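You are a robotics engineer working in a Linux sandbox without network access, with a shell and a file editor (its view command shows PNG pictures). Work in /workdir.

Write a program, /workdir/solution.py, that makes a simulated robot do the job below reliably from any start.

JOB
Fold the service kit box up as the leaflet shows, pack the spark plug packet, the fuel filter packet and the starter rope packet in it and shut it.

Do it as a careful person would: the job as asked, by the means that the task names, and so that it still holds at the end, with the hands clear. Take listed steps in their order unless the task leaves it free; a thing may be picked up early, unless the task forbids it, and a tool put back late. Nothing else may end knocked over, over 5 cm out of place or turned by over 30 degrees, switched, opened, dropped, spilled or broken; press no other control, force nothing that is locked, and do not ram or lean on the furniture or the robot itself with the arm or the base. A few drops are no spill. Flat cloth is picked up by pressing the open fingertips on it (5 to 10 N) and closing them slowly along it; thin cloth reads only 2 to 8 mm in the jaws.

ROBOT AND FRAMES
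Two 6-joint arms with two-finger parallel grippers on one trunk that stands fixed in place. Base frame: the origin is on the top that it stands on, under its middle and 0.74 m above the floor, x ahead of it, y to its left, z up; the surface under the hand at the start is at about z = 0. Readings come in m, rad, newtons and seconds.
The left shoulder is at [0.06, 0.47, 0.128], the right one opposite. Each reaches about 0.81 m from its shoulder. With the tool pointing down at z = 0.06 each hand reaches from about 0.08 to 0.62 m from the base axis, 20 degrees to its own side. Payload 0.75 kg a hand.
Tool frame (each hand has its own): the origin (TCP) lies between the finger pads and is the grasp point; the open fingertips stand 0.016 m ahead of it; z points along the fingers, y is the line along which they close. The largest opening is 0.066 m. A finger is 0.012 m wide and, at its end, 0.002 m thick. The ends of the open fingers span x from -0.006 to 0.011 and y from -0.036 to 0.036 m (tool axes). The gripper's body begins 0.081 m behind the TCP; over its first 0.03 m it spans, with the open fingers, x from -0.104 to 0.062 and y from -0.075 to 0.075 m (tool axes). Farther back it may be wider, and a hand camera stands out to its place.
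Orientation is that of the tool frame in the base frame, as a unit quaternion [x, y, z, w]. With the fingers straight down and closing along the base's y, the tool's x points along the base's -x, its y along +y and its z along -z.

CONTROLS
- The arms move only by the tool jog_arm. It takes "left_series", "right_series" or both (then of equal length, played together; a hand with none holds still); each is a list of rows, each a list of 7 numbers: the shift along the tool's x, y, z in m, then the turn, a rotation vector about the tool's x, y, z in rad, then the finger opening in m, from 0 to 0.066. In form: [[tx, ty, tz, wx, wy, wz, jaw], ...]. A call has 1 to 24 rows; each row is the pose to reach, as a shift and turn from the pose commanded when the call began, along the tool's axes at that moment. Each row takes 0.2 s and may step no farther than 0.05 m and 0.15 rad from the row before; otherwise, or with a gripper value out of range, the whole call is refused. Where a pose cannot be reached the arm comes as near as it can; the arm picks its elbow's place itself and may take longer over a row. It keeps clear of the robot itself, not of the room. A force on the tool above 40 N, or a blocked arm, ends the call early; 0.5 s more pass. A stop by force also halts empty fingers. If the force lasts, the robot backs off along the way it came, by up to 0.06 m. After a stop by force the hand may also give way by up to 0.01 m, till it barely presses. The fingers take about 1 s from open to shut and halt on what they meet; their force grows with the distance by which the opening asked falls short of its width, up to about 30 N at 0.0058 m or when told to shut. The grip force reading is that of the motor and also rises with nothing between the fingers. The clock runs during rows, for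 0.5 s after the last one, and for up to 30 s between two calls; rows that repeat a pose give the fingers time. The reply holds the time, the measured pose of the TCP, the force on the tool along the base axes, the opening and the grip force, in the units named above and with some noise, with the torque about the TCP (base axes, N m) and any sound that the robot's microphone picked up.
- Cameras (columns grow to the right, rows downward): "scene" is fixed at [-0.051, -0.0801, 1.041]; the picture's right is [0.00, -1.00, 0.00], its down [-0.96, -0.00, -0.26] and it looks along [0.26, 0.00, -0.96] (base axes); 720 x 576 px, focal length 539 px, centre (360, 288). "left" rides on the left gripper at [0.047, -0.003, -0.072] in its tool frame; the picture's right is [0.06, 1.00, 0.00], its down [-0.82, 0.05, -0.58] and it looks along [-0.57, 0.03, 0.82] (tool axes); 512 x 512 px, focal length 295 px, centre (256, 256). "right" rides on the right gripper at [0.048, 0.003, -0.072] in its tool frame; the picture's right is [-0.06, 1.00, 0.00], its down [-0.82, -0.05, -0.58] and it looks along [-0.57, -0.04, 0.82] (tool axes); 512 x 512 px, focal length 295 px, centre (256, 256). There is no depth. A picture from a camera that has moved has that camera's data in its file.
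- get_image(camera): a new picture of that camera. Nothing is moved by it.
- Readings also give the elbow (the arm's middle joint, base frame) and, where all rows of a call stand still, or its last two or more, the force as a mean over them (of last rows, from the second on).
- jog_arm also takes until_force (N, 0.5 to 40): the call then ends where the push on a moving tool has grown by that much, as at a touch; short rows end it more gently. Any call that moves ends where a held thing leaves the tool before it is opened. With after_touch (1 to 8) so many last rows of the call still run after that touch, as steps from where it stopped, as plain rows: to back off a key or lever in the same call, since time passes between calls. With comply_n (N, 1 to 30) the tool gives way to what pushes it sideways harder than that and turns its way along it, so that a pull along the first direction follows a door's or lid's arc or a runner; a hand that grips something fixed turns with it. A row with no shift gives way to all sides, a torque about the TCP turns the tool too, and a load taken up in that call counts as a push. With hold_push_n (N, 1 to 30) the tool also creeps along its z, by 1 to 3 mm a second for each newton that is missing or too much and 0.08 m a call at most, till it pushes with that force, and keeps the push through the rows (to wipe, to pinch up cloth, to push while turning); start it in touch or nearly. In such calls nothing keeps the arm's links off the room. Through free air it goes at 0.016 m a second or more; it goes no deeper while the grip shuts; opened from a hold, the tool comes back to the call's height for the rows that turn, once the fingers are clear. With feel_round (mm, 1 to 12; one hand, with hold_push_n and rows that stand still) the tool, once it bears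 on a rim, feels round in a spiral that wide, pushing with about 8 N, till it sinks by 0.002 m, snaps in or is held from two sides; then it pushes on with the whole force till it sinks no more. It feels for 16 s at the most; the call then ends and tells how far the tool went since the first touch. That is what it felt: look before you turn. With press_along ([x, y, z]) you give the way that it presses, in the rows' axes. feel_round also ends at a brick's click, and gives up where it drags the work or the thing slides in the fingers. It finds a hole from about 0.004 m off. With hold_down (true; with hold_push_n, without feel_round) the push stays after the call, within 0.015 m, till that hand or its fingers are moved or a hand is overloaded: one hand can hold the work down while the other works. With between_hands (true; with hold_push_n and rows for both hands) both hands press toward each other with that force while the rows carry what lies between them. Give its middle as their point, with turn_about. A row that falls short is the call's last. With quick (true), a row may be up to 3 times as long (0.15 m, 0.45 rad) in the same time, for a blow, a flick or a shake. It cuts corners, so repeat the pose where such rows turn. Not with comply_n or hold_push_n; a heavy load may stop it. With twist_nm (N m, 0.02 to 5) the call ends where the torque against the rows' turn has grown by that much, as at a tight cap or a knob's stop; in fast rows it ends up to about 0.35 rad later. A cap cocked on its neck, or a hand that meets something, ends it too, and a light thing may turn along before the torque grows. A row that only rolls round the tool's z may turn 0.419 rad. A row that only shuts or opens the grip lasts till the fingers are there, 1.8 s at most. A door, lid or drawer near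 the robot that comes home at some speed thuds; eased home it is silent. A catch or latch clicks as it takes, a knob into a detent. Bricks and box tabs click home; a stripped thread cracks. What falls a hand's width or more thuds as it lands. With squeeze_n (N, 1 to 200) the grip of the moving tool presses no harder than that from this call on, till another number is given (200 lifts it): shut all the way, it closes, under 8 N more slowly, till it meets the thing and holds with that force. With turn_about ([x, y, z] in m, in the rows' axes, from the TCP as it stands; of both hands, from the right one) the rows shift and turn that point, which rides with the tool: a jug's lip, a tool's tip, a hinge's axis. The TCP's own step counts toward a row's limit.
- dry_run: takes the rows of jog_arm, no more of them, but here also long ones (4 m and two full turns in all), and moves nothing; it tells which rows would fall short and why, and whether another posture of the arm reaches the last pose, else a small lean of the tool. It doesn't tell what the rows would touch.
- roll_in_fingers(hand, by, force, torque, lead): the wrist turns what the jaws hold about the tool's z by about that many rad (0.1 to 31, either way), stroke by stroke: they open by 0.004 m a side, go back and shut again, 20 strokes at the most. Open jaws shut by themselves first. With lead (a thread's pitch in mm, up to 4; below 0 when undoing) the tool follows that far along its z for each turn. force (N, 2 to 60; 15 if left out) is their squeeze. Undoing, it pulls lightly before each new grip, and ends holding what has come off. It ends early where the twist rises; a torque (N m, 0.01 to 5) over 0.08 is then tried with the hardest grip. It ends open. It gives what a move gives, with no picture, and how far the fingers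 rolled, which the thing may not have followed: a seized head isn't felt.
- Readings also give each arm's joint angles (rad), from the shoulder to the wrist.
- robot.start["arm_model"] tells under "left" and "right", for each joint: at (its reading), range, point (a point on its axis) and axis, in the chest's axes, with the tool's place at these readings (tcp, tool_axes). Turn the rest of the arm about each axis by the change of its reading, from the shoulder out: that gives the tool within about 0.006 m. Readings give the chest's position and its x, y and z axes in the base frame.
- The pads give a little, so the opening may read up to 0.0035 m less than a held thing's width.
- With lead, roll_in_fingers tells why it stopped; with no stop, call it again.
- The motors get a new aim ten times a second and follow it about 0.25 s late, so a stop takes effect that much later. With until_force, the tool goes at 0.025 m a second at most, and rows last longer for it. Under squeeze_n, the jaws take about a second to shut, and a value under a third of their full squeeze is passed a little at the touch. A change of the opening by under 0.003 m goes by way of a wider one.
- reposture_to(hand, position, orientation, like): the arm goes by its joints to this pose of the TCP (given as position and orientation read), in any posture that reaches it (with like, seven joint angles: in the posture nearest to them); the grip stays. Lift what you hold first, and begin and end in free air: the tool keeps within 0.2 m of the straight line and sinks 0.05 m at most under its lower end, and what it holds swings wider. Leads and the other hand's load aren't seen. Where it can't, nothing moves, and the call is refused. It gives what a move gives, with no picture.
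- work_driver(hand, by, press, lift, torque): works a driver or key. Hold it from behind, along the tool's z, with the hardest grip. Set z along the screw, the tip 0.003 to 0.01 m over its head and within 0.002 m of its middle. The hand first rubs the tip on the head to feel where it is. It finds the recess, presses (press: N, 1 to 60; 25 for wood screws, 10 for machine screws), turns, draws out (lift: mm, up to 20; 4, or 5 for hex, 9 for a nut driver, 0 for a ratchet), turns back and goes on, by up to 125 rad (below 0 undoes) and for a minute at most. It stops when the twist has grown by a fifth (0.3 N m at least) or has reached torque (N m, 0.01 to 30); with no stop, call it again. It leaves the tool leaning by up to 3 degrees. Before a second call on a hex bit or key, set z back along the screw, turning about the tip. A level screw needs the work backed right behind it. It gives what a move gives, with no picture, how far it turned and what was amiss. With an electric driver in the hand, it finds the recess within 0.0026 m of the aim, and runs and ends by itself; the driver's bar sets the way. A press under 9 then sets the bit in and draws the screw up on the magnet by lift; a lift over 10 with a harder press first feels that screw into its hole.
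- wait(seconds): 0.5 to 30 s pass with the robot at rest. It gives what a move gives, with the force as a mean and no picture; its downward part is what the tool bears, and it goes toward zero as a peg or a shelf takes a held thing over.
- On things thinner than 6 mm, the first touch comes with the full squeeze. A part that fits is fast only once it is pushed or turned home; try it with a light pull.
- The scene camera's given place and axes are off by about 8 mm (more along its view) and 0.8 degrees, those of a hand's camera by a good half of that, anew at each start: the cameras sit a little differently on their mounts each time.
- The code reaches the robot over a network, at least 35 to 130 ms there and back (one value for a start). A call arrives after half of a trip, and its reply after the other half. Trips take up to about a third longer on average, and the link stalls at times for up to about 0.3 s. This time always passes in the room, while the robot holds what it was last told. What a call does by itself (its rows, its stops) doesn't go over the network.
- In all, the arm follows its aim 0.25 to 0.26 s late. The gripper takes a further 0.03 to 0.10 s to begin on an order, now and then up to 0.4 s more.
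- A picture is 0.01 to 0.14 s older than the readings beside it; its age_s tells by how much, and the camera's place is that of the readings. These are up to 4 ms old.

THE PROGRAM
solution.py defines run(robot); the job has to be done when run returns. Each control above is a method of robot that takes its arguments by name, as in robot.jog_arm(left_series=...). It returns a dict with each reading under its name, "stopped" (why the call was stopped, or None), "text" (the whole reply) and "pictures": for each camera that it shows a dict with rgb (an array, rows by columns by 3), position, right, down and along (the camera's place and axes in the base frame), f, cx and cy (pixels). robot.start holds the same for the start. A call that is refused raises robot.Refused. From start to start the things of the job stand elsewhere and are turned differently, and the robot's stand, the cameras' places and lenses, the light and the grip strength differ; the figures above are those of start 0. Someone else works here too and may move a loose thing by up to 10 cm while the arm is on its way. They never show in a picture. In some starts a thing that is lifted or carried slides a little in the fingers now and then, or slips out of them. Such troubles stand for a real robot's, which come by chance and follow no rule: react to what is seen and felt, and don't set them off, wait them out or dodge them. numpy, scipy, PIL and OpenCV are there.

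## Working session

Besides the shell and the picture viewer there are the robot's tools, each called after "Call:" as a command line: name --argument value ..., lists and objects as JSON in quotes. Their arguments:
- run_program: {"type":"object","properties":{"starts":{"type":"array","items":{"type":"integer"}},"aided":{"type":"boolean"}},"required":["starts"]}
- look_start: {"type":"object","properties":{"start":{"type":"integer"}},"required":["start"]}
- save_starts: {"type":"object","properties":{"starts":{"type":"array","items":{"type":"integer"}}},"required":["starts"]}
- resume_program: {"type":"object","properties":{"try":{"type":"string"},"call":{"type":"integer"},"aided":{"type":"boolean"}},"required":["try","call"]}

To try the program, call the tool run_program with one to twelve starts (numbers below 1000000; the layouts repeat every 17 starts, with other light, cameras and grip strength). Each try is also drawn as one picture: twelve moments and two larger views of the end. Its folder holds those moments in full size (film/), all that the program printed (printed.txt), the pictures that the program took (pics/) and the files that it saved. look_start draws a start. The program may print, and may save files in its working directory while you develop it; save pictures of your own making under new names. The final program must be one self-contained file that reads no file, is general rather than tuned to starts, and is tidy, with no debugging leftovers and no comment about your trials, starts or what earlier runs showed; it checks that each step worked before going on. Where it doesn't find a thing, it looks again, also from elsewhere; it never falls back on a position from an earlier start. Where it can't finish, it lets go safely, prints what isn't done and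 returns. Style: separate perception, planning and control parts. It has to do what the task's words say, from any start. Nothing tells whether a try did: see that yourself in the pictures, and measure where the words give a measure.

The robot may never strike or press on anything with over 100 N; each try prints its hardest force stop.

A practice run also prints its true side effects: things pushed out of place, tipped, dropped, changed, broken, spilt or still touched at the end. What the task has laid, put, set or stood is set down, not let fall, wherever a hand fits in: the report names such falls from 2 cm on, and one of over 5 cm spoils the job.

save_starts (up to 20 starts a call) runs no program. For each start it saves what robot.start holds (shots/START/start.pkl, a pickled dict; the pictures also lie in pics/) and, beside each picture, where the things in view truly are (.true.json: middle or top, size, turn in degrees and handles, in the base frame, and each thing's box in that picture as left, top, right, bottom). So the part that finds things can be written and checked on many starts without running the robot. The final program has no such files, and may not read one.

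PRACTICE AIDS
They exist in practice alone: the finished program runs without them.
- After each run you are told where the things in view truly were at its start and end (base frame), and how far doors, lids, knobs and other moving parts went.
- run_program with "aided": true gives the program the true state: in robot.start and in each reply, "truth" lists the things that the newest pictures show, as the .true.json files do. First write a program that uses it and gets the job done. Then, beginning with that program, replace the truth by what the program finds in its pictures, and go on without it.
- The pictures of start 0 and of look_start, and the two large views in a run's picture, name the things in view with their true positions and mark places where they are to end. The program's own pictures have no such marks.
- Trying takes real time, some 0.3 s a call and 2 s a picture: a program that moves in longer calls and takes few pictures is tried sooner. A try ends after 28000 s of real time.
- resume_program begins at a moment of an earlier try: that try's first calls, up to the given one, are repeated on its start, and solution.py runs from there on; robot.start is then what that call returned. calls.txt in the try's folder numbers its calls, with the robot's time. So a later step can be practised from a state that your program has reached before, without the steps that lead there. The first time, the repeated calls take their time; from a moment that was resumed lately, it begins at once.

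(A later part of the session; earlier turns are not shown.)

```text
truly, at the start (base frame, m): service kit box middle [0.091, -0.297, 0.002], turned 163.0 degrees; spark plug packet middle [0.122, 0.102, 0.01], turned 8.0 degrees; service kit box inside top [0.091, -0.298, 0.003], turned 163.0 degrees; fuel filter packet middle [0.202, -0.107, 0.01], turned -129.0 degrees; starter rope packet middle [0.477, -0.012, 0.009], turned -110.0 degrees; box leaflet middle [0.389, -0.295, 0.133], turned -101.0 degrees; service kit box inner wall middle [0.131, -0.164, 0.002], turned to -0.0 degrees (shut 90.0, open 0.0); service kit box left side middle [0.206, -0.331, 0.002], turned to 0.0 degrees (shut 90.0, open 0.0); service kit box wall top middle [0.123, -0.189, 0.002], turned to -0.0 degrees (shut 90.0, open 0.0); service kit box left front ear middle [0.231, -0.247, 0.002], turned to -0.0 degrees (shut 90.0, open 0.0); service kit box left back ear middle [0.182, -0.412, 0.002], turned to 0.0 degrees (shut 90.0, open 0.0); service kit box front wall middle [0.116, -0.215, 0.002], turned to -0.0 degrees (shut 90.0, open 0.0); service kit box left lid wing middle [0.148, -0.489, 0.002], turned to 0.0 degrees (shut 90.0, open 0.0); service kit box back wall middle [0.067, -0.378, 0.002], turned to -0.0 degrees (shut 90.0, open 0.0); service kit box lid middle [0.044, -0.455, 0.002], turned to -0.0 degrees (shut 90.0, open 0.0); service kit box right front ear middle [0.001, -0.179, 0.002], turned to -0.0 degrees (shut 90.0, open 0.0)
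truly, at the end (base frame, m): service kit box middle [0.358, 0.073, 0.002], turned 108.0 degrees; box leaflet middle [0.389, -0.295, 0.133], turned -101.0 degrees; service kit box right side middle [0.328, 0.165, 0.025], turned to 88.7 degrees (shut 90.0, open 0.0); service kit box right front ear middle [0.394, 0.156, 0.026], turned to 86.7 degrees (shut 90.0, open 0.0); service kit box right back ear middle [0.274, 0.12, 0.026], turned to 73.9 degrees (shut 90.0, open 0.0); service kit box right lid wing middle [0.165, 0.124, 0.002], turned to 0.2 degrees (shut 90.0, open 0.0); service kit box left lid wing middle [0.233, -0.083, 0.002], turned to 0.2 degrees (shut 90.0, open 0.0); service kit box inner wall middle [0.421, 0.094, 0.054], turned to 72.2 degrees (shut 90.0, open 0.0); service kit box wall top middle [0.442, 0.101, 0.044], turned to 35.2 degrees (shut 90.0, open 0.0)
truly, parts that move: service kit box inner wall turns from 90 (shut) to 0 (open) degrees: -0 at the start, -2.4 to 121.3 on the way, 72.2 at the end; service kit box left side turns from 90 (shut) to 0 (open) degrees: 0 at the start, 0 to 158.9 on the way, 89.2 at the end; service kit box wall top turns from 90 (shut) to 0 (open) degrees: -0 at the start, -1.8 to 64 on the way, 35.2 at the end; service kit box left front ear turns from 90 (shut) to 0 (open) degrees: -0 at the start, -68.3 to 162.4 on the way, 87 at the end; service kit box left back ear turns from 90 (shut) to 0 (open) degrees: 0 at the start, -68.3 to 158.5 on the way, 83.8 at the end; service kit box front wall turns from 90 (shut) to 0 (open) degrees: -0 at the start, -0.7 to 100.3 on the way, 55.5 at the end; service kit box left lid wing turns from 90 (shut) to 0 (open) degrees: 0 at the start, 0 to 0.3 on the way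, 0.2 at the end; service kit box back wall turns from 90 (shut) to 0 (open) degrees: -0 at the start, -2.7 to 4.5 on the way, 0.1 at the end
Not done: folding the box up, packing the starter rope packet, packing the fuel filter packet, packi

start 7: the program ran to its end; ended at 1184 s after 501 calls; force stops 1, the hardest at 46 N; side effects: none; picture: runs/079_start7/film.png
truly, at the start (base frame, m): service kit box middle [0.177, -0.262, 0.002], turned 119.0 degrees; spark plug packet middle [0.287, 0.094, 0.01], turned -1.0 degrees; service kit box inside top [0.176, -0.263, 0.003], turned 119.0 degrees; fuel filter packet middle [0.123, -0.02, 0.01], turned 100.0 degrees; starter rope packet middle [0.474, 0.135, 0.009], turned 76.0 degrees; box leaflet middle [0.46, -0.183, 0.133], turned -86.0 degrees; service kit box right front ear middle [0.195, -0.114, 0.002], turned to -0.0 degrees (shut 90.0, open 0.0); service kit box inner wall middle [0.298, -0.194, 0.002], turned to -0.0 degrees (shut 90.0, open 0.0); service kit box left front ear middle [0.312, -0.324, 0.002], turned to -0.0 degrees (shut 90.0, open 0.0); service kit box wall top middle [0.275, -0.207, 0.002], turned to -0.0 degrees (shut 90.0, open 0.0); service kit box front wall middle [0.251, -0.22, 0.002], turned to -0.0 degrees (shut 90.0, open 0.0); service kit box left side middle [0.236, -0.367, 0.002], turned to 0.0 degrees (shut 90.0, open 0.0); service kit box right side middle [0.118, -0.157, 0.002], turned to 0.0 degrees (shut 90.0, open 0.0); service kit box left back ear middle [0.162, -0.408, 0.002], turned to 0.0 degrees (shut 90.0, open 0.0); service kit box back wall middle [0.103, -0.303, 0.002], turned to -0.0 degrees (shut 90.0, open 0.0); red spray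 tip middle [0.18, 0.35, 0.008], turned -83.0 degrees
truly, at the end (base frame, m): service kit box middle [0.199, -0.049, 0.002], turned 0.0 degrees; spark plug packet middle [0.421, 0.433, 0.01], turned 180.0 degrees; service kit box inside top [0.199, -0.047, 0.003], turned 0.0 degrees; fuel filter packet middle [0.333, 0.434, 0.01], turned 30.0 degrees; starter rope packet middle [0.332, 0.522, 0.009], turned 60.0 degrees; yellow spray tip middle [0.22, 0.43, 0.008], turned -95.0 degrees; red spray tip middle [0.18, 0.35, 0.008], turned -83.0 degrees; service kit box lid flap middle [0.197, 0.192, 0.002], turned to 0.1 degrees (shut 90.0, open 0.0); box leaflet middle [0.46, -0.183, 0.133], turned -86.0 degrees; service kit box wall top middle [0.199, -0.14, 0.042], turned to 31.1 degrees (shut 90.0, open 0.0); service kit box inner wall middle [0.199, -0.119, 0.055], turned to 72.9 degrees (shut 90.0, open 0.0); service kit box front wall middle [0.199, -0.125, 0.02], turned to 51.8 degrees (shut 90.0, open 0.0); service kit box right lid wing middle [0.307, 0.12, 0.002], turned to 0.3 degrees (shut 90.0, open 0.0); service kit box right front ear middle [0.269, -0.109, 0.027], turned to 84.0 degrees (shut 90.0, open 0.0); service kit box lid middle [0.198, 0.117, 0.002], turned to -0.1 degrees (shut 90.0, open 0.0); service kit box left front ear middle [0.13, -0.11, 0.027], turned to 83.7 degrees (shut 90.0, open 0.0)
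truly, parts that move: service kit box right front ear turns from 90 (shut) to 0 (open) degrees: -0 at the start, -48.4 to 155.9 on the way, 84 at the end; service kit box inner wall turns from 90 (shut) to 0 (open) degrees: -0 at the start, -1.2 to 122.3 on the way, 72.9 at the end; service kit box left front ear turns from 90 (shut) to 0 (open) degrees: -0 at the start, -72.2 to 161.2 on the way, 83.7 at the end; service kit box wall top turns from 90 (shut) to 0 (open) degrees: -0 at the start, -0.6 to 63.2 on the way, 31.1 at the end; service kit box front wall turns from 90 (shut) to 0 (open) degrees: -0 at the start, -2.1 to 91.9 on the way, 51.8 at the end; service kit box left side turns from 90 (shut) to 0 (open) degrees: 0 at the start, 0 to 159.9 on the way, 85.4 at the end; service kit box right side turns from 90 (shut) to 0 (open) degrees: 0 at the start, 0 to 153.3 on the way, 85.7 at the end; service kit box left back ear turns from 90 (shut) to 0 (open) degrees: 0 at the start, -72.2 to 159.4 on the way, 83.4 at the end
Not done: folding the box up, packing the starter rope packet, packing the fuel filter packet, packi

start 8: the program ran to its end; ended at 1138 s after 479 calls; force stops 6, the hardest at 47 N; side effects: none; picture: runs/079_start8/film.png
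truly, at the start (base frame, m): service kit box middle [0.163, -0.199, 0.002], turned 169.0 degrees; spark plug packet middle [0.101, 0.035, 0.01], turned -152.0 degrees; service kit box inside top [0.162, -0.2, 0.003], turned 169.0 degrees; fuel filter packet middle [0.387, -0.049, 0.01], turned 133.0 degrees; starter rope packet middle [0.254, 0.125, 0.009], turned 109.0 degrees; service kit box inner wall middle [0.19, -0.063, 0.002], turned to -0.0 degrees (shut 90.0, open 0.0); service kit box wall top middle [0.185, -0.089, 0.002], turned to -0.0 degrees (shut 90.0, open 0.0); service kit box left front ear middle [0.298, -0.137, 0.002], turned to -0.0 degrees (shut 90.0, open 0.0); service kit box front wall middle [0.179, -0.115, 0.002], turned to -0.0 degrees (shut 90.0, open 0.0); service kit box left side middle [0.281, -0.222, 0.002], turned to 0.0 degrees (shut 90.0, open 0.0); service kit box right front ear middle [0.062, -0.089, 0.002], turned to -0.0 degrees (shut 90.0, open 0.0); service kit box left back ear middle [0.264, -0.305, 0.002], turned to 0.0 degrees (shut 90.0, open 0.0); service kit box left lid wing middle [0.237, -0.385, 0.002], turned to 0.0 degrees (shut 90.0, open 0.0); box leaflet middle [0.567, -0.152, 0.133], turned -97.0 degrees; service kit box back wall middle [0.146, -0.282, 0.002], turned to -0.0 degrees (shut 90.0, open 0.0); service kit box lid middle [0.13, -0.361, 0.002], turned to -0.0 degrees (shut 90.0, open 0.0)
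truly, at the end (base frame, m): service kit box middle [0.192, 0.079, 0.002], turned -169.0 degrees; spark plug packet middle [0.315, 0.536, 0.01], turned -119.0 degrees; service kit box inside top [0.192, 0.077, 0.003], turned -169.0 degrees; fuel filter packet middle [0.408, 0.445, 0.01], turned -59.0 degrees; starter rope packet middle [0.315, 0.445, 0.009], turned 31.0 degrees; yellow spray tip middle [0.22, 0.38, 0.008], turned -95.0 degrees; red spray tip middle [0.18, 0.3, 0.008], turned -83.0 degrees; service kit box wall top middle [0.174, 0.168, 0.042], turned to 52.8 degrees (shut 90.0, open 0.0); service kit box inner wall middle [0.179, 0.145, 0.05], turned to 62.4 degrees (shut 90.0, open 0.0); service kit box lid flap middle [0.238, -0.157, 0.002], turned to 0.1 degrees (shut 90.0, open 0.0); service kit box front wall middle [0.177, 0.154, 0.02], turned to 51.0 degrees (shut 90.0, open 0.0); service kit box right front ear middle [0.112, 0.126, 0.027], turned to 84.4 degrees (shut 90.0, open 0.0); service kit box left side middle [0.288, 0.098, 0.025], turned to 85.7 degrees (shut 90.0, open 0.0); service kit box lid middle [0.224, -0.083, 0.002], turned to -0.0 degrees (shut 90.0, open 0.0); service kit box right lid wing middle [0.117, -0.107, 0.002], turned to 0.2 degrees (shut 90.0, open 0.0)
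truly, parts that move: service kit box inner wall turns from 90 (shut) to 0 (open) degrees: -0 at the start, -0 to 110 on the way, 62.4 at the end; service kit box wall top turns from 90 (shut) to 0 (open) degrees: -0 at the start, -0.4 to 96.4 on the way, 52.8 at the end; service kit box left front ear turns from 90 (shut) to 0 (open) degrees: -0 at the start, -70.5 to 160.8 on the way, 85 at the end; service kit box front wall turns from 90 (shut) to 0 (open) degrees: -0 at the start, -2.1 to 91.6 on the way, 51 at the end; service kit box left side turns from 90 (shut) to 0 (open) degrees: 0 at the start, 0 to 159.7 on the way, 85.7 at the end; service kit box right front ear turns from 90 (shut) to 0 (open) degrees: -0 at the start, -55.1 to 160 on the way, 84.4 at the end; service kit box left back ear turns from 90 (shut) to 0 (open) degrees: 0 at the start, -70.5 to 154.7 on the way, 81.5 at the end; service kit box left lid wing turns from 90 (shut) to 0 (open) degrees: 0 at the start, 0 to 0.1 on the way, 0 at the end
Not done: folding the box up, packing the starter rope packet, packing the fuel filter packet, packi

start 9: the program ran to its end; ended at 1326 s after 533 calls; force stops 2, the hardest at 41 N; side effects: none; picture: runs/079_start9/film.png
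truly, at the start (base frame, m): service kit box middle [0.093, -0.232, 0.002], turned 149.0 degrees; spark plug packet middle [0.226, -0.032, 0.01], turned -26.0 degrees; service kit box inside top [0.092, -0.234, 0.003], turned 149.0 degrees; fuel filter packet middle [0.253, 0.076, 0.01], turned 162.0 degrees; starter rope packet middle [0.165, 0.15, 0.009], turned 39.0 degrees; box leaflet middle [0.382, -0.323, 0.133], turned -84.0 degrees; service kit box left side middle [0.196, -0.294, 0.002], turned to 0.0 degrees (shut 90.0, open 0.0); service kit box left back ear middle [0.152, -0.367, 0.002], turned to 0.0 degrees (shut 90.0, open 0.0); service kit box left front ear middle [0.241, -0.22, 0.002], turned to -0.0 degrees (shut 90.0, open 0.0); service kit box back wall middle [0.049, -0.305, 0.002], turned to -0.0 degrees (shut 90.0, open 0.0); service kit box front wall middle [0.137, -0.159, 0.002], turned to -0.0 degrees (shut 90.0, open 0.0); service kit box wall top middle [0.151, -0.136, 0.002], turned to -0.0 degrees (shut 90.0, open 0.0); yellow spray tip middle [0.12, 0.43, 0.008], turned -95.0 degrees; service kit box lid middle [0.007, -0.374, 0.002], turned to -0.0 degrees (shut 90.0, open 0.0); service kit box inner wall middle [0.165, -0.114, 0.002], turned to -0.0 degrees (shut 90.0, open 0.0); service kit box lid flap middle [-0.032, -0.438, 0.002], turned to 0.0 degrees (shut 90.0, open 0.0)
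truly, at the end (base frame, m): service kit box middle [0.34, 0.093, 0.002], turned 100.0 degrees; spark plug packet middle [0.33, 0.523, 0.01], turned 61.0 degrees; service kit box inside top [0.338, 0.092, 0.003], turned 100.0 degrees; fuel filter packet middle [0.423, 0.438, 0.01], turned -180.0 degrees; starter rope packet middle [0.329, 0.438, 0.009], turned 0.0 degrees; box leaflet middle [0.386, -0.323, 0.133], turned -85.0 degrees; yellow spray tip middle [0.12, 0.43, 0.008], turned -95.0 degrees; service kit box right side middle [0.323, 0.19, 0.025], turned to 85.4 degrees (shut 90.0, open 0.0); service kit box right back ear middle [0.266, 0.153, 0.027], turned to 82.3 degrees (shut 90.0, open 0.0); service kit box right front ear middle [0.388, 0.172, 0.027], turned to 83.8 degrees (shut 90.0, open 0.0); service kit box right lid wing middle [0.155, 0.171, 0.002], turned to 0.4 degrees (shut 90.0, open 0.0); service kit box inner wall middle [0.409, 0.105, 0.055], turned to 72.7 degrees (shut 90.0, open 0.0); service kit box wall top middle [0.429, 0.108, 0.042], turned to 31.7 degrees (shut 90.0, open 0.0); service kit box front wall middle [0.415, 0.106, 0.02], turned to 51.9 degrees (shut 90.0, open 0.0); service kit box back wall middle [0.256, 0.078, 0.002], turned to 0.0 degrees (shut 90.0, open 0.0)
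truly, parts that move: service kit box left side turns from 90 (shut) to 0 (open) degrees: 0 at the start, 0 to 152.1 on the way, 85.6 at the end; service kit box left back ear turns from 90 (shut) to 0 (open) degrees: 0 at the start, -51 to 160 on the way, 84.4 at the end; service kit box left front ear turns from 90 (shut) to 0 (open) degrees: -0 at the start, -51 to 161.2 on the way, 83.9 at the end; service kit box back wall turns from 90 (shut) to 0 (open) degrees: -0 at the start, -0.6 to 2.5 on the way, 0 at the end; service kit box front wall turns from 90 (shut) to 0 (open) degrees: -0 at the start, -2.6 to 95.4 on the way, 51.9 at the end; service kit box wall top turns from 90 (shut) to 0 (open) degrees: -0 at the start, -0.6 to 61.5 on the way, 31.7 at the end; service kit box lid turns from 90 (shut) to 0 (open) degrees: -0 at the start, -0.2 to 0.3 on the way, -0 at the end; service kit box inner wall turns from 90 (shut) to 0 (open) degrees: -0 at the start, -0.3 to 122.3 on the way, 72.7 at the end
Not done: folding the box up, packing the starter rope packet, packing the fuel filter packet, packi

start 10: the program ran to its end; ended at 1413 s after 581 calls; force stops 3, the hardest at 40 N; side effects: none; picture: runs/079_start10/film.png
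truly, at the start (base frame, m): service kit box middle [0.18, -0.239, 0.002], turned -102.0 degrees; spark plug packet middle [0.24, -0.025, 0.01], turned -101.0 degrees; service kit box inside top [0.181, -0.239, 0.003], turned -102.0 degrees; fuel filter packet middle [0.519, 0.091, 0.01], turned 172.0 degrees; starter rope packet middle [0.243, 0.171, 0.009], turned 89.0 degrees; service kit box left lid wing middle [0.367, -0.167, 0.002], turned to 0.0 degrees (shut 90.0, open 0.0); service kit box lid middle [0.341, -0.273, 0.002], turned to -0.0 degrees (shut 90.0, open 0.0); service kit box left back ear middle [0.287, -0.139, 0.002], turned to 0.0 degrees (shut 90.0, open 0.0); service kit box lid flap middle [0.415, -0.289, 0.002], turned to 0.0 degrees (shut 90.0, open 0.0); box leaflet middle [0.566, -0.27, 0.133], turned -84.0 degrees; service kit box back wall middle [0.263, -0.257, 0.002], turned to -0.0 degrees (shut 90.0, open 0.0); service kit box left side middle [0.205, -0.121, 0.002], turned to 0.0 degrees (shut 90.0, open 0.0); service kit box right lid wing middle [0.321, -0.381, 0.002], turned to 0.0 degrees (shut 90.0, open 0.0); service kit box right back ear middle [0.237, -0.374, 0.002], turned to 0.0 degrees (shut 90.0, open 0.0); service kit box left front ear middle [0.119, -0.103, 0.002], turned to -0.0 degrees (shut 90.0, open 0.0); service kit box right side middle [0.155, -0.356, 0.002], turned to 0.0 degrees (shut 90.0, open 0.0)
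truly, at the end (base frame, m): service kit box middle [0.198, -0.079, 0.002], turned -141.0 degrees; service kit box inside top [0.199, -0.081, 0.003], turned -141.0 degrees; yellow spray tip middle [0.22, 0.43, 0.008], turned -95.0 degrees; red spray tip middle [0.18, 0.35, 0.008], turned -83.0 degrees; box leaflet middle [0.566, -0.27, 0.133], turned -84.0 degrees; service kit box back wall middle [0.237, -0.128, 0.025], turned to 87.4 degrees (shut 90.0, open 0.0); service kit box right lid wing middle [0.129, -0.142, 0.029], turned to 88.7 degrees (shut 90.0, open 0.0); service kit box right side middle [0.123, -0.14, 0.025], turned to 90.2 degrees (shut 90.0, open 0.0); service kit box lid middle [0.202, -0.085, 0.046], turned to 94.9 degrees (shut 90.0, open 0.0)
truly, parts that move: service kit box left lid wing turns from 90 (shut) to 0 (open) degrees: 0 at the start, 0 to 172 on the way, 88.6 at the end; service kit box lid turns from 90 (shut) to 0 (open) degrees: -0 at the start, -0.2 to 94.9 on the way, 94.9 at the end; service kit box left back ear turns from 90 (shut) to 0 (open) degrees: 0 at the start, -60.4 to 160.8 on the way, 89.4 at the end; service kit box lid flap turns from 90 (shut) to 0 (open) degrees: 0 at the start, 0 to 99.5 on the way, 84.7 at the end; service kit box back wall turns from 90 (shut) to 0 (open) degrees: -0 at the start, -0.3 to 90.5 on the way, 87.4 at the end; service kit box left side turns from 90 (shut) to 0 (open) degrees: 0 at the start, 0 to 156.6 on the way, 89.6 at the end; service kit box right lid wing turns from 90 (shut) to 0 (open) degrees: 0 at the start, 0 to 172 on the way, 88.7 at the end; service kit box right back ear turns from 90 (shut) to 0 (open) degrees: 0 at the start, -62.7 to 162.8 on the way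, 89.4 at the end
The box is folded, packed and shut.

start 11: the program ran to its end; ended at 1279 s after 537 calls; force stops 5, the hardest at 48 N; side effects: none; picture: runs/079_start11/film.png
truly, at the start (base frame, m): service kit box middle [0.154, -0.198, 0.002], turned 169.0 degrees; spark plug packet middle [0.301, 0.15, 0.01], turned 110.0 degrees; service kit box inside top [0.154, -0.2, 0.003], turned 169.0 degrees; fuel filter packet middle [0.154, 0.126, 0.01], turned -169.0 degrees; starter rope packet middle [0.546, 0.304, 0.009], turned -134.0 degrees; box leaflet middle [0.476, -0.261, 0.133], turned -90.0 degrees; service kit box left front ear middle [0.289, -0.135, 0.002], turned to -0.0 degrees (shut 90.0, open 0.0); service kit box left side middle [0.272, -0.221, 0.002], turned to 0.0 degrees (shut 90.0, open 0.0); service kit box front wall middle [0.17, -0.115, 0.002], turned to -0.0 degrees (shut 90.0, open 0.0); service kit box wall top middle [0.175, -0.088, 0.002], turned to -0.0 degrees (shut 90.0, open 0.0); service kit box inner wall middle [0.18, -0.062, 0.002], turned to -0.0 degrees (shut 90.0, open 0.0); service kit box left back ear middle [0.256, -0.304, 0.002], turned to 0.0 degrees (shut 90.0, open 0.0); red spray tip middle [0.18, 0.35, 0.008], turned -83.0 degrees; service kit box back wall middle [0.138, -0.282, 0.002], turned to -0.0 degrees (shut 90.0, open 0.0); service kit box left lid wing middle [0.23, -0.384, 0.002], turned to 0.0 degrees (shut 90.0, open 0.0); service kit box right front ear middle [0.053, -0.09, 0.002], turned to -0.0 degrees (shut 90.0, open 0.0)
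truly, at the end (base frame, m): service kit box middle [0.222, 0.035, 0.002], turned -20.0 degrees; spark plug packet middle [0.332, 0.53, 0.01], turned -180.0 degrees; service kit box inside top [0.223, 0.037, 0.003], turned -20.0 degrees; fuel filter packet middle [0.421, 0.44, 0.01], turned -180.0 degrees; starter rope packet middle [0.331, 0.44, 0.009], turned -150.0 degrees; yellow spray tip middle [0.22, 0.43, 0.008], turned -95.0 degrees; service kit box lid flap middle [0.305, 0.261, 0.002], turned to 0.2 degrees (shut 90.0, open 0.0); box leaflet middle [0.476, -0.261, 0.133], turned -90.0 degrees; service kit box left lid wing middle [0.178, 0.23, 0.002], turned to 0.2 degrees (shut 90.0, open 0.0); service kit box lid middle [0.279, 0.19, 0.002], turned to 0.0 degrees (shut 90.0, open 0.0); service kit box right lid wing middle [0.383, 0.155, 0.002], turned to 0.4 degrees (shut 90.0, open 0.0); service kit box left back ear middle [0.176, 0.119, 0.028], turned to 79.2 degrees (shut 90.0, open 0.0); service kit box back wall middle [0.252, 0.115, 0.002], turned to 0.0 degrees (shut 90.0, open 0.0); service kit box right back ear middle [0.311, 0.068, 0.027], turned to 83.4 degrees (shut 90.0, open 0.0)
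truly, parts that move: service kit box left front ear turns from 90 (shut) to 0 (open) degrees: -0 at the start, -47.9 to 161.9 on the way, 83.1 at the end; service kit box left side turns from 90 (shut) to 0 (open) degrees: 0 at the start, 0 to 153.2 on the way, 84.1 at the end; service kit box front wall turns from 90 (shut) to 0 (open) degrees: -0 at the start, -1.1 to 91.7 on the way, 45 at the end; service kit box wall top turns from 90 (shut) to 0 (open) degrees: -0 at the start, -0.5 to 84 on the way, 45.1 at the end; service kit box inner wall turns from 90 (shut) to 0 (open) degrees: -0 at the start, -0.7 to 110.9 on the way, 64.7 at the end; service kit box left back ear turns from 90 (shut) to 0 (open) degrees: 0 at the start, -47.9 to 153.5 on the way, 79.2 at the end; service kit box back wall turns from 90 (shut) to 0 (open) degrees: -0 at the start, -1.9 to 3.1 on the way, 0 at the end; service kit box left lid wing turns from 90 (shut) to 0 (open) degrees: 0 at the start, 0 to 0.2 on the way, 0.2 at the end
Not done: folding the box up, packing the starter rope packet, packing the fuel filter packet, packi

start 12: the program ran to its end; ended at 1091 s after 458 calls; force stops 3, the hardest at 40 N; side effects: none; picture: runs/079_start12/film.png
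truly, at the start (base frame, m): service kit box middle [0.151, -0.179, 0.002], turned 129.0 degrees; spark plug packet middle [0.284, 0.093, 0.01], turned -88.0 degrees; service kit box inside top [0.149, -0.18, 0.003], turned 129.0 degrees; fuel filter packet middle [0.452, -0.081, 0.01], turned -112.0 degrees; starter rope packet middle [0.418, 0.088, 0.009], turned -57.0 degrees; box leaflet middle [0.477, -0.385, 0.133], turned -96.0 degrees; service kit box left front ear middle [0.294, -0.218, 0.002], turned to -0.0 degrees (shut 90.0, open 0.0); service kit box left side middle [0.226, -0.273, 0.002], turned to 0.0 degrees (shut 90.0, open 0.0); service kit box left back ear middle [0.16, -0.326, 0.002], turned to 0.0 degrees (shut 90.0, open 0.0); service kit box front wall middle [0.217, -0.126, 0.002], turned to -0.0 degrees (shut 90.0, open 0.0); service kit box wall top middle [0.238, -0.109, 0.002], turned to -0.0 degrees (shut 90.0, open 0.0); service kit box inner wall middle [0.258, -0.092, 0.002], turned to -0.0 degrees (shut 90.0, open 0.0); service kit box right front ear middle [0.143, -0.031, 0.002], turned to -0.0 degrees (shut 90.0, open 0.0); service kit box left lid wing middle [0.088, -0.37, 0.002], turned to 0.0 degrees (shut 90.0, open 0.0); service kit box back wall middle [0.084, -0.233, 0.002], turned to -0.0 degrees (shut 90.0, open 0.0); red spray tip middle [0.18, 0.3, 0.008], turned -83.0 degrees
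truly, at the end (base frame, m): service kit box middle [0.363, 0.033, 0.002], turned 80.0 degrees; service kit box inside top [0.361, 0.033, 0.003], turned 80.0 degrees; service kit box left lid wing middle [0.181, -0.027, 0.019], turned to 91.6 degrees (shut 90.0, open 0.0); service kit box lid middle [0.2, 0.063, 0.002], turned to 0.0 degrees (shut 90.0, open 0.0); service kit box lid flap middle [0.126, 0.077, 0.002], turned to 0.3 degrees (shut 90.0, open 0.0); service kit box back wall middle [0.279, 0.048, 0.002], turned to -0.1 degrees (shut 90.0, open 0.0); red spray tip middle [0.18, 0.3, 0.008], turned -83.0 degrees; service kit box right lid wing middle [0.217, 0.171, 0.002], turned to 1.4 degrees (shut 90.0, open 0.0); service kit box right back ear middle [0.318, 0.112, 0.025], turned to 89.3 degrees (shut 90.0, open 0.0); service kit box right side middle [0.38, 0.128, 0.025], turned to 89.7 degrees (shut 90.0, open 0.0); service kit box left side middle [0.345, -0.062, 0.025], turned to 89.7 degrees (shut 90.0, open 0.0); service kit box inner wall middle [0.416, 0.023, 0.025], turned to 85.3 degrees (shut 90.0, open 0.0); service kit box wall top middle [0.42, 0.022, 0.048], turned to 93.8 degrees (shut 90.0, open 0.0); service kit box front wall middle [0.423, 0.022, 0.025], turned to 89.4 degrees (shut 90.0, open 0.0)
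truly, parts that move: service kit box left front ear turns from 90 (shut) to 0 (open) degrees: -0 at the start, -77.6 to 156.4 on the way, 89.6 at the end; service kit box left side turns from 90 (shut) to 0 (open) degrees: 0 at the start, 0 to 161.2 on the way, 89.7 at the end; service kit box left back ear turns from 90 (shut) to 0 (open) degrees: 0 at the start, -77.5 to 163.1 on the way, 90 at the end; service kit box front wall turns from 90 (shut) to 0 (open) degrees: -0 at the start, -0.3 to 90.5 on the way, 89.4 at the end; service kit box wall top turns from 90 (shut) to 0 (open) degrees: -0 at the start, -0.5 to 98 on the way, 93.8 at the end; service kit box inner wall turns from 90 (shut) to 0 (open) degrees: -0 at the start, -0.1 to 110 on the way, 85.3 at the end; service kit box right front ear turns from 90 (shut) to 0 (open) degrees: -0 at the start, -72.6 to 161.8 on the way, 89.6 at the end; service kit box left lid wing turns from 90 (shut) to 0 (open) degrees: 0 at the start, 0 to 172 on the way, 91.6 at the end

start 13: the program ran to its end; ended at 173 s after 74 calls; force stops 0; side effects: none; picture: runs/079_start13/film.png
truly, at the start (base frame, m): service kit box middle [0.22, -0.274, 0.002], turned -177.0 degrees; spark plug packet middle [0.389, -0.121, 0.01], turned -19.0 degrees; service kit box inside top [0.22, -0.276, 0.003], turned -177.0 degrees; fuel filter packet middle [0.002, -0.114, 0.01], turned -22.0 degrees; starter rope packet middle [0.63, -0.016, 0.009], turned 2.0 degrees; box leaflet middle [0.506, -0.476, 0.133], turned -78.0 degrees; service kit box left lid wing middle [0.339, -0.436, 0.002], turned to 0.0 degrees (shut 90.0, open 0.0); service kit box left back ear middle [0.345, -0.352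, 0.002], turned to 0.0 degrees (shut 90.0, open 0.0); yellow spray tip middle [0.22, 0.28, 0.008], turned -95.0 degrees; service kit box lid middle [0.229, -0.439, 0.002], turned to -0.0 degrees (shut 90.0, open 0.0); service kit box left side middle [0.34, -0.267, 0.002], turned to 0.0 degrees (shut 90.0, open 0.0); service kit box back wall middle [0.225, -0.359, 0.002], turned to -0.0 degrees (shut 90.0, open 0.0); service kit box lid flap middle [0.234, -0.515, 0.002], turned to 0.0 degrees (shut 90.0, open 0.0); service kit box left front ear middle [0.335, -0.18, 0.002], turned to -0.0 degrees (shut 90.0, open 0.0); red spray tip middle [0.18, 0.2, 0.008], turned -83.0 degrees; service kit box right back ear middle [0.105, -0.366, 0.002], turned to 0.0 degrees (shut 90.0, open 0.0)
truly, at the end (base frame, m): service kit box middle [0.22, -0.274, 0.002], turned -177.0 degrees; spark plug packet middle [0.336, 0.433, 0.01], turned -122.0 degrees; service kit box inside top [0.22, -0.276, 0.003], turned -177.0 degrees; fuel filter packet middle [0.429, 0.432, 0.01], turned -2.0 degrees; starter rope packet middle [0.63, -0.016, 0.009], turned 2.0 degrees; service kit box lid middle [0.229, -0.439, 0.002], turned to -0.0 degrees (shut 90.0, open 0.0); service kit box lid flap middle [0.234, -0.515, 0.002], turned to 0.0 degrees (shut 90.0, open 0.0); service kit box left lid wing middle [0.339, -0.436, 0.002], turned to 0.0 degrees (shut 90.0, open 0.0); service kit box back wall middle [0.225, -0.359, 0.002], turned to -0.0 degrees (shut 90.0, open 0.0); service kit box left back ear middle [0.345, -0.352, 0.002], turned to 0.0 degrees (shut 90.0, open 0.0); service kit box right back ear middle [0.105, -0.366, 0.002], turned to 0.0 degrees (shut 90.0, open 0.0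); yellow spray tip middle [0.22, 0.28, 0.008], turned -95.0 degrees; box leaflet middle [0.506, -0.476, 0.133], turned -78.0 degrees; service kit box left side middle [0.34, -0.267, 0.002], turned to 0.0 degrees (shut 90.0, open 0.0); service kit box right side middle [0.1, -0.281, 0.002], turned to 0.0 degrees (shut 90.0, open 0.0); red spray tip middle [0.18, 0.2, 0.008], turned -83.0 degrees
truly, parts that move: service kit box left lid wing turns from 90 (shut) to 0 (open) degrees: 0 at the start, 0 to 0 on the way, 0 at the end; service kit box left back ear turns from 90 (shut) to 0 (open) degrees: 0 at the start, 0 to 0 on the way, 0 at the end; service kit box lid turns from 90 (shut) to 0 (open) degrees: -0 at the start, -0 to -0 on the way, -0 at the end; service kit box left side turns from 90 (shut) to 0 (open) degrees: 0 at the start, 0 to 0 on the way, 0 at the end; service kit box back wall turns from 90 (shut) to 0 (open) degrees: -0 at the start, -0 to -0 on the way, -0 at the end; service kit box lid flap turns from 90 (shut) to 0 (open) degrees: 0 at the start, 0 to 0 on the way, 0 at the end; service kit box left front ear turns from 90 (shut) to 0 (open) degrees: -0 at the start, -0 to -0 on the way, -0 at the end; service kit box right back ear turns from 90 (shut) to 0 (open) degrees: 0 at the start, 0 to 0 on the way, 0 at the end
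Not done: folding the box up, packing the starter rope packet, packing the fuel filter packet, packi

start 14: the program ran to its end; ended at 1459 s after 599 calls; force stops 2, the hardest at 40 N; side effects: none; picture: runs/079_start14/film.png
truly, at the start (base frame, m): service kit box middle [0.084, -0.244, 0.002], turned -57.0 degrees; spark plug packet middle [0.174, 0.054, 0.01], turned 119.0 degrees; service kit box inside top [0.086, -0.243, 0.003], turned -57.0 degrees; fuel filter packet middle [0.343, 0.024, 0.01], turned 58.0 degrees; starter rope packet middle [0.405, 0.127, 0.009], turned 74.0 degrees; service kit box lid flap middle [0.285, -0.111, 0.002], turned to 0.0 degrees (shut 90.0, open 0.0); service kit box left lid wing middle [0.165, -0.06, 0.002], turned to 0.0 degrees (shut 90.0, open 0.0); service kit box lid middle [0.222, -0.153, 0.002], turned to -0.0 degrees (shut 90.0, open 0.0); service kit box right lid wing middle [0.285, -0.243, 0.002], turned to 0.0 degrees (shut 90.0, open 0.0); service kit box left back ear middle [0.089, -0.097, 0.002], turned to 0.0 degrees (shut 90.0, open 0.0); service kit box right back ear middle [0.221, -0.297, 0.002], turned to 0.0 degrees (shut 90.0, open 0.0); service kit box back wall middle [0.156, -0.197, 0.002], turned to -0.0 degrees (shut 90.0, open 0.0); box leaflet middle [0.555, -0.258, 0.133], turned -88.0 degrees; service kit box right side middle [0.15, -0.344, 0.002], turned to 0.0 degrees (shut 90.0, open 0.0); service kit box left side middle [0.018, -0.143, 0.002], turned to 0.0 degrees (shut 90.0, open 0.0); red spray tip middle [0.18, 0.3, 0.008], turned -83.0 degrees
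truly, at the end (base frame, m): service kit box middle [0.213, -0.023, 0.002], turned -63.0 degrees; spark plug packet middle [0.188, 0.031, 0.013], turned 25.0 degrees; service kit box inside top [0.214, -0.022, 0.003], turned -63.0 degrees; fuel filter packet middle [0.233, -0.058, 0.013], turned 26.0 degrees; starter rope packet middle [0.216, -0.013, 0.012], turned 27.0 degrees; yellow spray tip middle [0.22, 0.38, 0.008], turned -95.0 degrees; red spray tip middle [0.18, 0.3, 0.008], turned -83.0 degrees; box leaflet middle [0.555, -0.258, 0.133], turned -88.0 degrees; service kit box left lid wing middle [0.243, 0.095, 0.097], turned to 89.0 degrees (shut 90.0, open 0.0); service kit box right side middle [0.256, -0.11, 0.025], turned to 89.4 degrees (shut 90.0, open 0.0); service kit box right lid wing middle [0.325, -0.07, 0.097], turned to 89.9 degrees (shut 90.0, open 0.0); service kit box left back ear middle [0.235, 0.067, 0.025], turned to 86.2 degrees (shut 90.0, open 0.0)
truly, parts that move: service kit box lid flap turns from 90 (shut) to 0 (open) degrees: 0 at the start, 0 to 98.7 on the way, 53.8 at the end; service kit box left lid wing turns from 90 (shut) to 0 (open) degrees: 0 at the start, 0 to 172 on the way, 89 at the end; service kit box lid turns from 90 (shut) to 0 (open) degrees: -0 at the start, -0.4 to 75.5 on the way, 38.9 at the end; service kit box right lid wing turns from 90 (shut) to 0 (open) degrees: 0 at the start, 0 to 172 on the way, 89.9 at the end; service kit box left back ear turns from 90 (shut) to 0 (open) degrees: 0 at the start, -73 to 162.1 on the way, 86.2 at the end; service kit box right back ear turns from 90 (shut) to 0 (open) degrees: 0 at the start, -40.4 to 156.8 on the way, 87.6 at the end; service kit box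 back wall turns from 90 (shut) to 0 (open) degrees: -0 at the start, -0.5 to 90.5 on the way, 47.6 at the end; service kit box right side turns from 90 (shut) to 0 (open) degrees: 0 at the start, 0 to 150.8 on the way, 89.4 at the end
The box is folded, packed and shut.
```

```bash
cd /workdir && python3 dev/sm.py 079 1300
```

```text
079_start1 t1172 c152:  Cst Cfu Csp lift@74r:LS14 {!row 10 (right hand): 40 N.} fold@85r:LS82 {!row 3 (right hand): 40 N.} fold@108r:LS86 SLIDE@120 d lift@145r:RS14 fold@155r:RS84 pinc@174r:LBE81 pinc@186r:RBE81 pinc@207l:RFE83 pinc@227r:LFE84 lift@248l:FW9,WT1(8),IW6(0) fold@260l:FW46,WT1(9),IW8(1) fold@278l:FW39,WT45(49),IW6(2),RBE81(73) roll@296l:FW89,WT86(70),IW93(108),RBE80(73) <321 look failed left> {!row 6 (left hand): 40 N.} latc@323l/4:FW51,WT61(55),IW57(63) {!row 15 (left hand): 40 N.} roll@346l:FW49,WT55,IW63 SLIDE@358 d {!row 10 (left hand): 40 N.} roll@383l:FW50,WT57,IW61 {.} roll@404l:FW51,WT59(55),IW59(63) {.} roll@426l:FW52,WT54,IW62 SLIDE@439 d {.} roll@456l/4:FW51,WT59(55),IW58(61) {.} roll@480l/4:FW51,WT58(55),IW59(62) {Giving up, as inner wall has been tried too often.} {Not done: folding the box up, packing the starter rope packet, packing the fuel filter packet, packing the spa}
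079_start10 t1401 c152:  Cst s Cfu Csp SLIDE@70 d lift@95r:RS8 {!row 9 (right hand): 40 N.} fold@105r:RS82 fold@127r:RS88 {!row 4 (right hand): 40 N.} lift@146r/4:LS0 lift@170r:LS17 fold@188l:LS85 pinc@206r:LBE82 pinc@219r:RBE84 <240 look failed right> pinc@242r:RFE85 pinc@263r:LFE83 {!row 7 (left hand): 40 N.} {[276] REFUSED reposture_to it found no way there; nothing moved} lift@288l:FW8,WT-0(11),IW10(0) fold@307l:FW46,WT2(13),IW10(1) fold@324l:FW29,WT52,IW3 SLIDE@334 d roll@360l:FW91,WT86(80),IW93(99) {[384] heard click, click} latc@382l:FW91,WT86(93),IW93(86) lift@399r:IW93(86),LW19 fold@409r:LW90 pinc@427r:LBE87 lift@446r:RW14 fold@465r:RW92 SLIDE@473 d pinc@494r:BW35 pinc@509r:flap51 Cstin Cfuin Cspin shut@564r/4:BW89,lid93,flap87 {The box is folded, packed and shut.}
079_start11 t1257 c147:  Cst Cfu Csp lift@76r:LS12 fold@87r:LS84 lift@108r:RS7 fold@119r:RS87 pinc@138r:LBE81 pinc@158r:RBE84 SLIDE@169 d pinc@193r:LFE84 pinc@213l:RFE84 <230 look failed left> lift@237r:FW4,WT0(17),IW15(-1) fold@258l:FW44,WT15(20),IW5(1) fold@269l:FW51,WT24(33),IW9(2) roll@287l:FW52,WT46,IW61 roll@312r:FW53,WT41(45),IW64 <328 look failed left> roll@335r:FW90,WT86(70),IW93(109) {!row 8 (left hand): 40 N.} latc@357l/4:FW50,WT55(45),IW56(65) {!row 15 (left hand): 40 N.} roll@378l/4:FW50,WT52(45),IW59(65) SLIDE@393 d {!row 13 (left hand): 48 N.} roll@434l/4:FW44(47),WT62(45),IW50(65) {.} roll@456l/4:FW45,WT54(45),IW57(65) {.} roll@479l/4:FW46,WT48,IW62(65) SLIDE@494 d {Giving up, as inner wall has been tried too often.} {Not done: folding the box up, packing the starter rope packet, packing the fuel filter packet, packing the spa}
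079_start12 t1090 c126:  Cst s Cfu Csp lift@83r:LS8 {!row 9 (right hand): 40 N.} fold@94r/5:LS83 fold@119r:LS93(90) SLIDE@128 d lift@161l:RS9 {!row 9 (left hand): 40 N.} fold@171l:RS87 <188 look failed right> pinc@195l:RFE84 pinc@208l:RBE85 pinc@227r:LBE83 <241 look failed right> pinc@248l:LFE84 lift@268l:FW8,WT0(10),IW6(-0) fold@289l:FW44 fold@306l:FW48,WT57(51),IW-3(4),RBE83(77) <317 look failed right> roll@324l:FW89,WT86(79),IW93(100) {[348] heard click, click} latc@346l:FW90,WT86(94),IW93(85) lift@362r:WT87(94),IW92(85),LW16 fold@372r:LW91 pinc@392l:RBE89 pinc@411r:LBE90 SLIDE@422 d {!row 3 (left hand): 40 N.} lift@446l:IW88(85) {Traceback (most recent call last):} {File "/workdir/dev/d.py", line 94, in go} {try: core.run(robot)} {~~~~~~~~^^^^^^^} {File "/workdir/dev/core.py", line 2658, in run} {job.work()} {~~~~~~~~^^} {File "/workdir/dev/core.py", line 2567, in work} {self.next_step()} {~~~~~~~~~~~~~~^^} {File "/workdir/dev/d.py", line 68, in next_step} {Job.next_step(s)} {~~~~~~~~~~~~~^^^} {File "/workdir/dev/core.py", line 2593, in next_step} {self.fold(moves)} {~~~~~~~~~^^^^^^^} {File "/workdir/de ...... y", line 1545, in costs} {costs += 0.2 * np.exp(-away ** 2 @ [3, 5, 5, 1, 1, 0.05])} {numpy._core._exceptions._UFuncOutputCastingError: Cannot cast ufunc 'add' output from dtype('float64') to dtyp} {}
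079_start13 t160 c22:  {!no hand can carry the starter rope packet.} Cfu s Csp {!no hand can carry the starter rope packet.} Cfu {!no hand can carry the starter rope packet.} {.} {Giving up, as starter rope has been tried too often.} {Not done: folding the box up, packing the starter rope packet, packing the fuel filter packet, packing the spa}
079_start14 t1447 c151:  {!the fingers have missed the starter rope packet.} Cfu Csp Cst SLIDE@72 d lift@118l:LS15 {!row 9 (left hand): 40 N.} fold@128l:LS83 fold@149l:LS89 lift@168l:RS16 fold@187r:RS85 pinc@208l:RBE80 pinc@228l:LFE85 pinc@247r:RFE81 pinc@266l:LBE86 lift@286r:FW8,WT-0(10),IW9(-0) fold@304r:FW27(44),WT25(12),IW20(1) fold@326r:FW50,WT-1(17),IW23(2),LS82(77) fold@336r:FW54(51),WT10(49),IW41(2) <347 look failed left> roll@354r:FW89,WT86(79),IW93(100) {[378] heard click, click} {!row 7 (right hand): 40 N.} latc@376r/4:FW90,WT86(92),IW93(87) pinc@399l:RBE88 SLIDE@409 d lift@434r:RW12 fold@444r:RW91 lift@461l:LW25 fold@479l:LW91 pinc@496l:BW35 pinc@512l:flap49 Cstin Cfuin Cspin SLIDE@563 d {!the flap has come down on the front wall.} shut@578l/5:WT91,BW93(~36),lid87(39),flap88(54) {The box is folded, packed and shut.}
079_start2 t1311 c151:  s Cst Cfu Csp SLIDE@73 d <82 look failed right> d <90 look failed right> d <99 look failed right> d <107 look failed right> d lift@137r:LS15 fold@147r:LS84 lift@165l:RS14 fold@175l:RS85 pinc@193l:RBE82 pinc@213r:LFE85 pinc@227r:RFE83 pinc@240r:LBE81 lift@260r:FW9,WT0(8),IW6(-0) fold@280r:FW46,WT3(10),IW7(1) fold@298r:FW49,WT42(47),IW7(2),LBE81(74) roll@314r:FW89,WT86(77),IW93(102),LBE80(74) {[338] heard click, click} {!row 8 (right hand): 40 N.} latc@336r:FW90,WT86(92),IW93(87) pinc@357r:LBE88 pinc@376r:IW94(87),RBE90 lift@395l:IW94(87),RW13 fold@406l:IW94(87),RW96(91) SLIDE@414 d lift@437l:LW26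 fold@455l:LW89 pinc@472l:BW34 pinc@489l:flap51 Cstin Cfuin Cspin SLIDE@535 d shut@550l/4:BW86,lid95,flap83(86) {The box is folded, packed and shut.}
079_start3 t1286 c159:  Cst Cfu Csp lift@87r:LS18 fold@97r:LS85 <110 look failed left> {!the left hand did not come down on the card.} <119 look failed left> lift@126r:RS10 {!row 9 (right hand): 40 N.} fold@145r:RS84 pinc@168r:LBE84 pinc@187r:RFE84 {!the left hand did not come down on the card.} <210 look failed left> {!the carton has moved.} SLIDE@211 d pinc@242l:LFE84 pinc@254l:RBE83 lift@276l:FW5,WT1(11),IW10(-0) fold@294l:FW47,WT2(13),IW10(1) fold@306l/4:FW51(54),WT46(28),IW-13(2),LS83(70),RS78(70) <324 look failed right> {!row 7 (left hand): 40 N.} roll@331l/8:FW57,WT29,IW3,LS77(68),RS76(67) {!row 6 (left hand): 40 N.} roll@364l:FW59,WT36(31),IW-5(1) {!row 5 (left hand): 40 N.} roll@385l:FW59,WT27(31),IW5(1) SLIDE@399 d {.} roll@416l:FW61,WT8(31),IW24(1) {.} roll@439l:FW60,WT24(31),IW9(1) {.} roll@461l/4:FW59,WT35 SLIDE@476 d roll@523r:FW60,WT34,IW66 {Giving up, as inner wall has been tried too often.} {Not done: folding the box up, packing the starter rope packet, packing the fuel filter packet, packing the spa}
079_start5 t1598 c183: {[23] right hand out of reach, approached as far as the arm can row 6 (row 6: the arm would meet the robot's bo} {[25] right hand out of reach, approached as far as the arm can row 2 (row 2: the arm would meet the robot's bo} s Cst Cfu Csp SLIDE@78 d lift@190l:LS14 {!row 10 (left hand): 40 N.} fold@200l:LS83 fold@222l:LS88 {!row 3 (right hand): 40 N.} lift@246r:RS0 lift@268l:RS16 {!row 9 (right hand): 40 N.} fold@291r:RS81 fold@313r:RS87 pinc@331r:RFE84 pinc@352r:RBE83 pinc@372l:LBE84 pinc@393l:LFE84 lift@414l:FW13 fold@435l:FW46 fold@453l:FW54,WT23(27),IW6(2),LS85(71),RS85(73),RBE83(74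) <473 look failed right> fold@475r:FW54,WT35(30),LS81(72),RS84(72),RBE83(74) <487 look failed right> {!row 4 (left hand): 46 N.} <514 found carton e[1. 1. 1.]> roll@495l/8:FW56,WT22(30),IW11(2),RBE77(74) SLIDE@519 d {!row 6 (right hand): 40 N.} roll@553r:FW56,WT22(34),IW13(1) roll@577r:FW56,WT42(35),IW60(68) roll@600r:FW54,WT48(35),IW58(71) roll@622r:FW53(56),WT55(35),IW52(72) SLIDE@634 d roll@678l:FW54,WT42(35),IW65(72) roll@689l:FW54,WT44(35),IW64(72) {Giving up, as inner wall has been tried too often.} {Not done: folding the box up, packing the starter rope packet, packing the fuel filter packet, packing the spa}
079_start7 t1161 c144:  {!the fingers have missed the starter rope packet.} Cfu Csp s Cst lift@87r:LS13 fold@97r/4:LS90 SLIDE@110 d <121 look failed right> d lift@138r:LBE-49(-36),RS16 fold@148r:LBE-49(-36),RS85 pinc@165r:LBE83 pinc@178r:RBE82 SLIDE@189 d pinc@212r:LFE83 pinc@231l:RFE83 lift@252r:FW6,WT2(12),IW6(-0) fold@275l:FW44 <287 look failed right> fold@294l:FW24,WT22(28),IW5(-1) fold@304l:FW41(45),WT41(29),IW-6(1) roll@323l:FW52,WT32,IW66,RS89(86) roll@342l:FW52,WT56(31),IW44(70) roll@362l:FW51,WT56(31),IW47(71) roll@382r:FW51,WT40(31),IW64(72) SLIDE@395 d <451 look failed right> roll@453r:FW50,WT53(31),IW53(72) roll@464r:FW51,WT51(31),IW53(73) roll@485r:FW50,WT49(31),IW56(73),LS89(85) {Giving up, as inner wall has been tried too often.} {Not done: folding the box up, packing the starter rope packet, packing the fuel filter packet, packing the spa}
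079_start8 t1101 c140:  Cst s Cfu Csp lift@79r:LS15 fold@90r:LS85 lift@110r:RS7 fold@121r:RS85 pinc@138r:LBE82 pinc@150r:RBE85 SLIDE@161 d pinc@185r:LFE85 pinc@206l:RFE85 lift@227l:FW8,WT0(12),IW9(0) fold@238l:FW44 fold@256l:FW49,WT35,IW3 roll@273l:FW89,WT86(70),IW93(108) <298 look failed left> latc@300l:FW52,WT47(53),IW69(64) {!row 15 (right hand): 47 N.} roll@319r/4:FW38(40),WT67(54),IW51(62) {!row 13 (left hand): 40 N.} roll@341l:FW40,WT69(54),IW50(64) {!row 15 (right hand): 44 N.} roll@363r/4:FW39,WT65(54),IW53(63) SLIDE@377 d {!row 12 (left hand): 43 N.} roll@398l/4:FW45,WT55,IW59 {!row 13 (left hand): 40 N.} roll@421l/4:FW44,WT66(54),IW53(64) {.} roll@444l:FW49,WT67(54),IW51(64) SLIDE@457 d {Giving up, as inner wall has been tried too often.} {Not done: folding the box up, packing the starter rope packet, packing the fuel filter packet, packing the spa}
079_start9 t1303 c153:  Cst Cfu Csp lift@76r:LS15 {!row 9 (right hand): 40 N.} fold@87r/7:LS85 lift@118r:RS16 {!row 9 (right hand): 41 N.} fold@128r:RS84 pinc@151r:RBE82 SLIDE@163 d pinc@226l:LBE85 pinc@248l:LFE84 pinc@268l:RFE81 lift@288l:FW11,IW-4(-0) fold@308r:FW44,WT12(1),IW-6(1) fold@326r:FW35 fold@335r:FW52,WT34(30),IW-4(2) roll@352r:FW50,WT52(31),IW41(60),RS88(85) roll@378r:FW53,WT48(31),IW50(69),RBE77(82) SLIDE@388 d roll@412r:FW50,WT45(31),IW59(71) roll@423r/4:FW54,WT3(31),IW98(72) roll@450r:FW50,WT44(31),IW60(72) roll@473r:FW50,WT58(31),IW49(72) SLIDE@484 d roll@517l:FW55(52),WT57(32),IW43(73) {Giving up, as inner wall has been tried too often.} {Not done: folding the box up, packing the starter rope packet, packing the fuel filter packet, packing the spa}
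```

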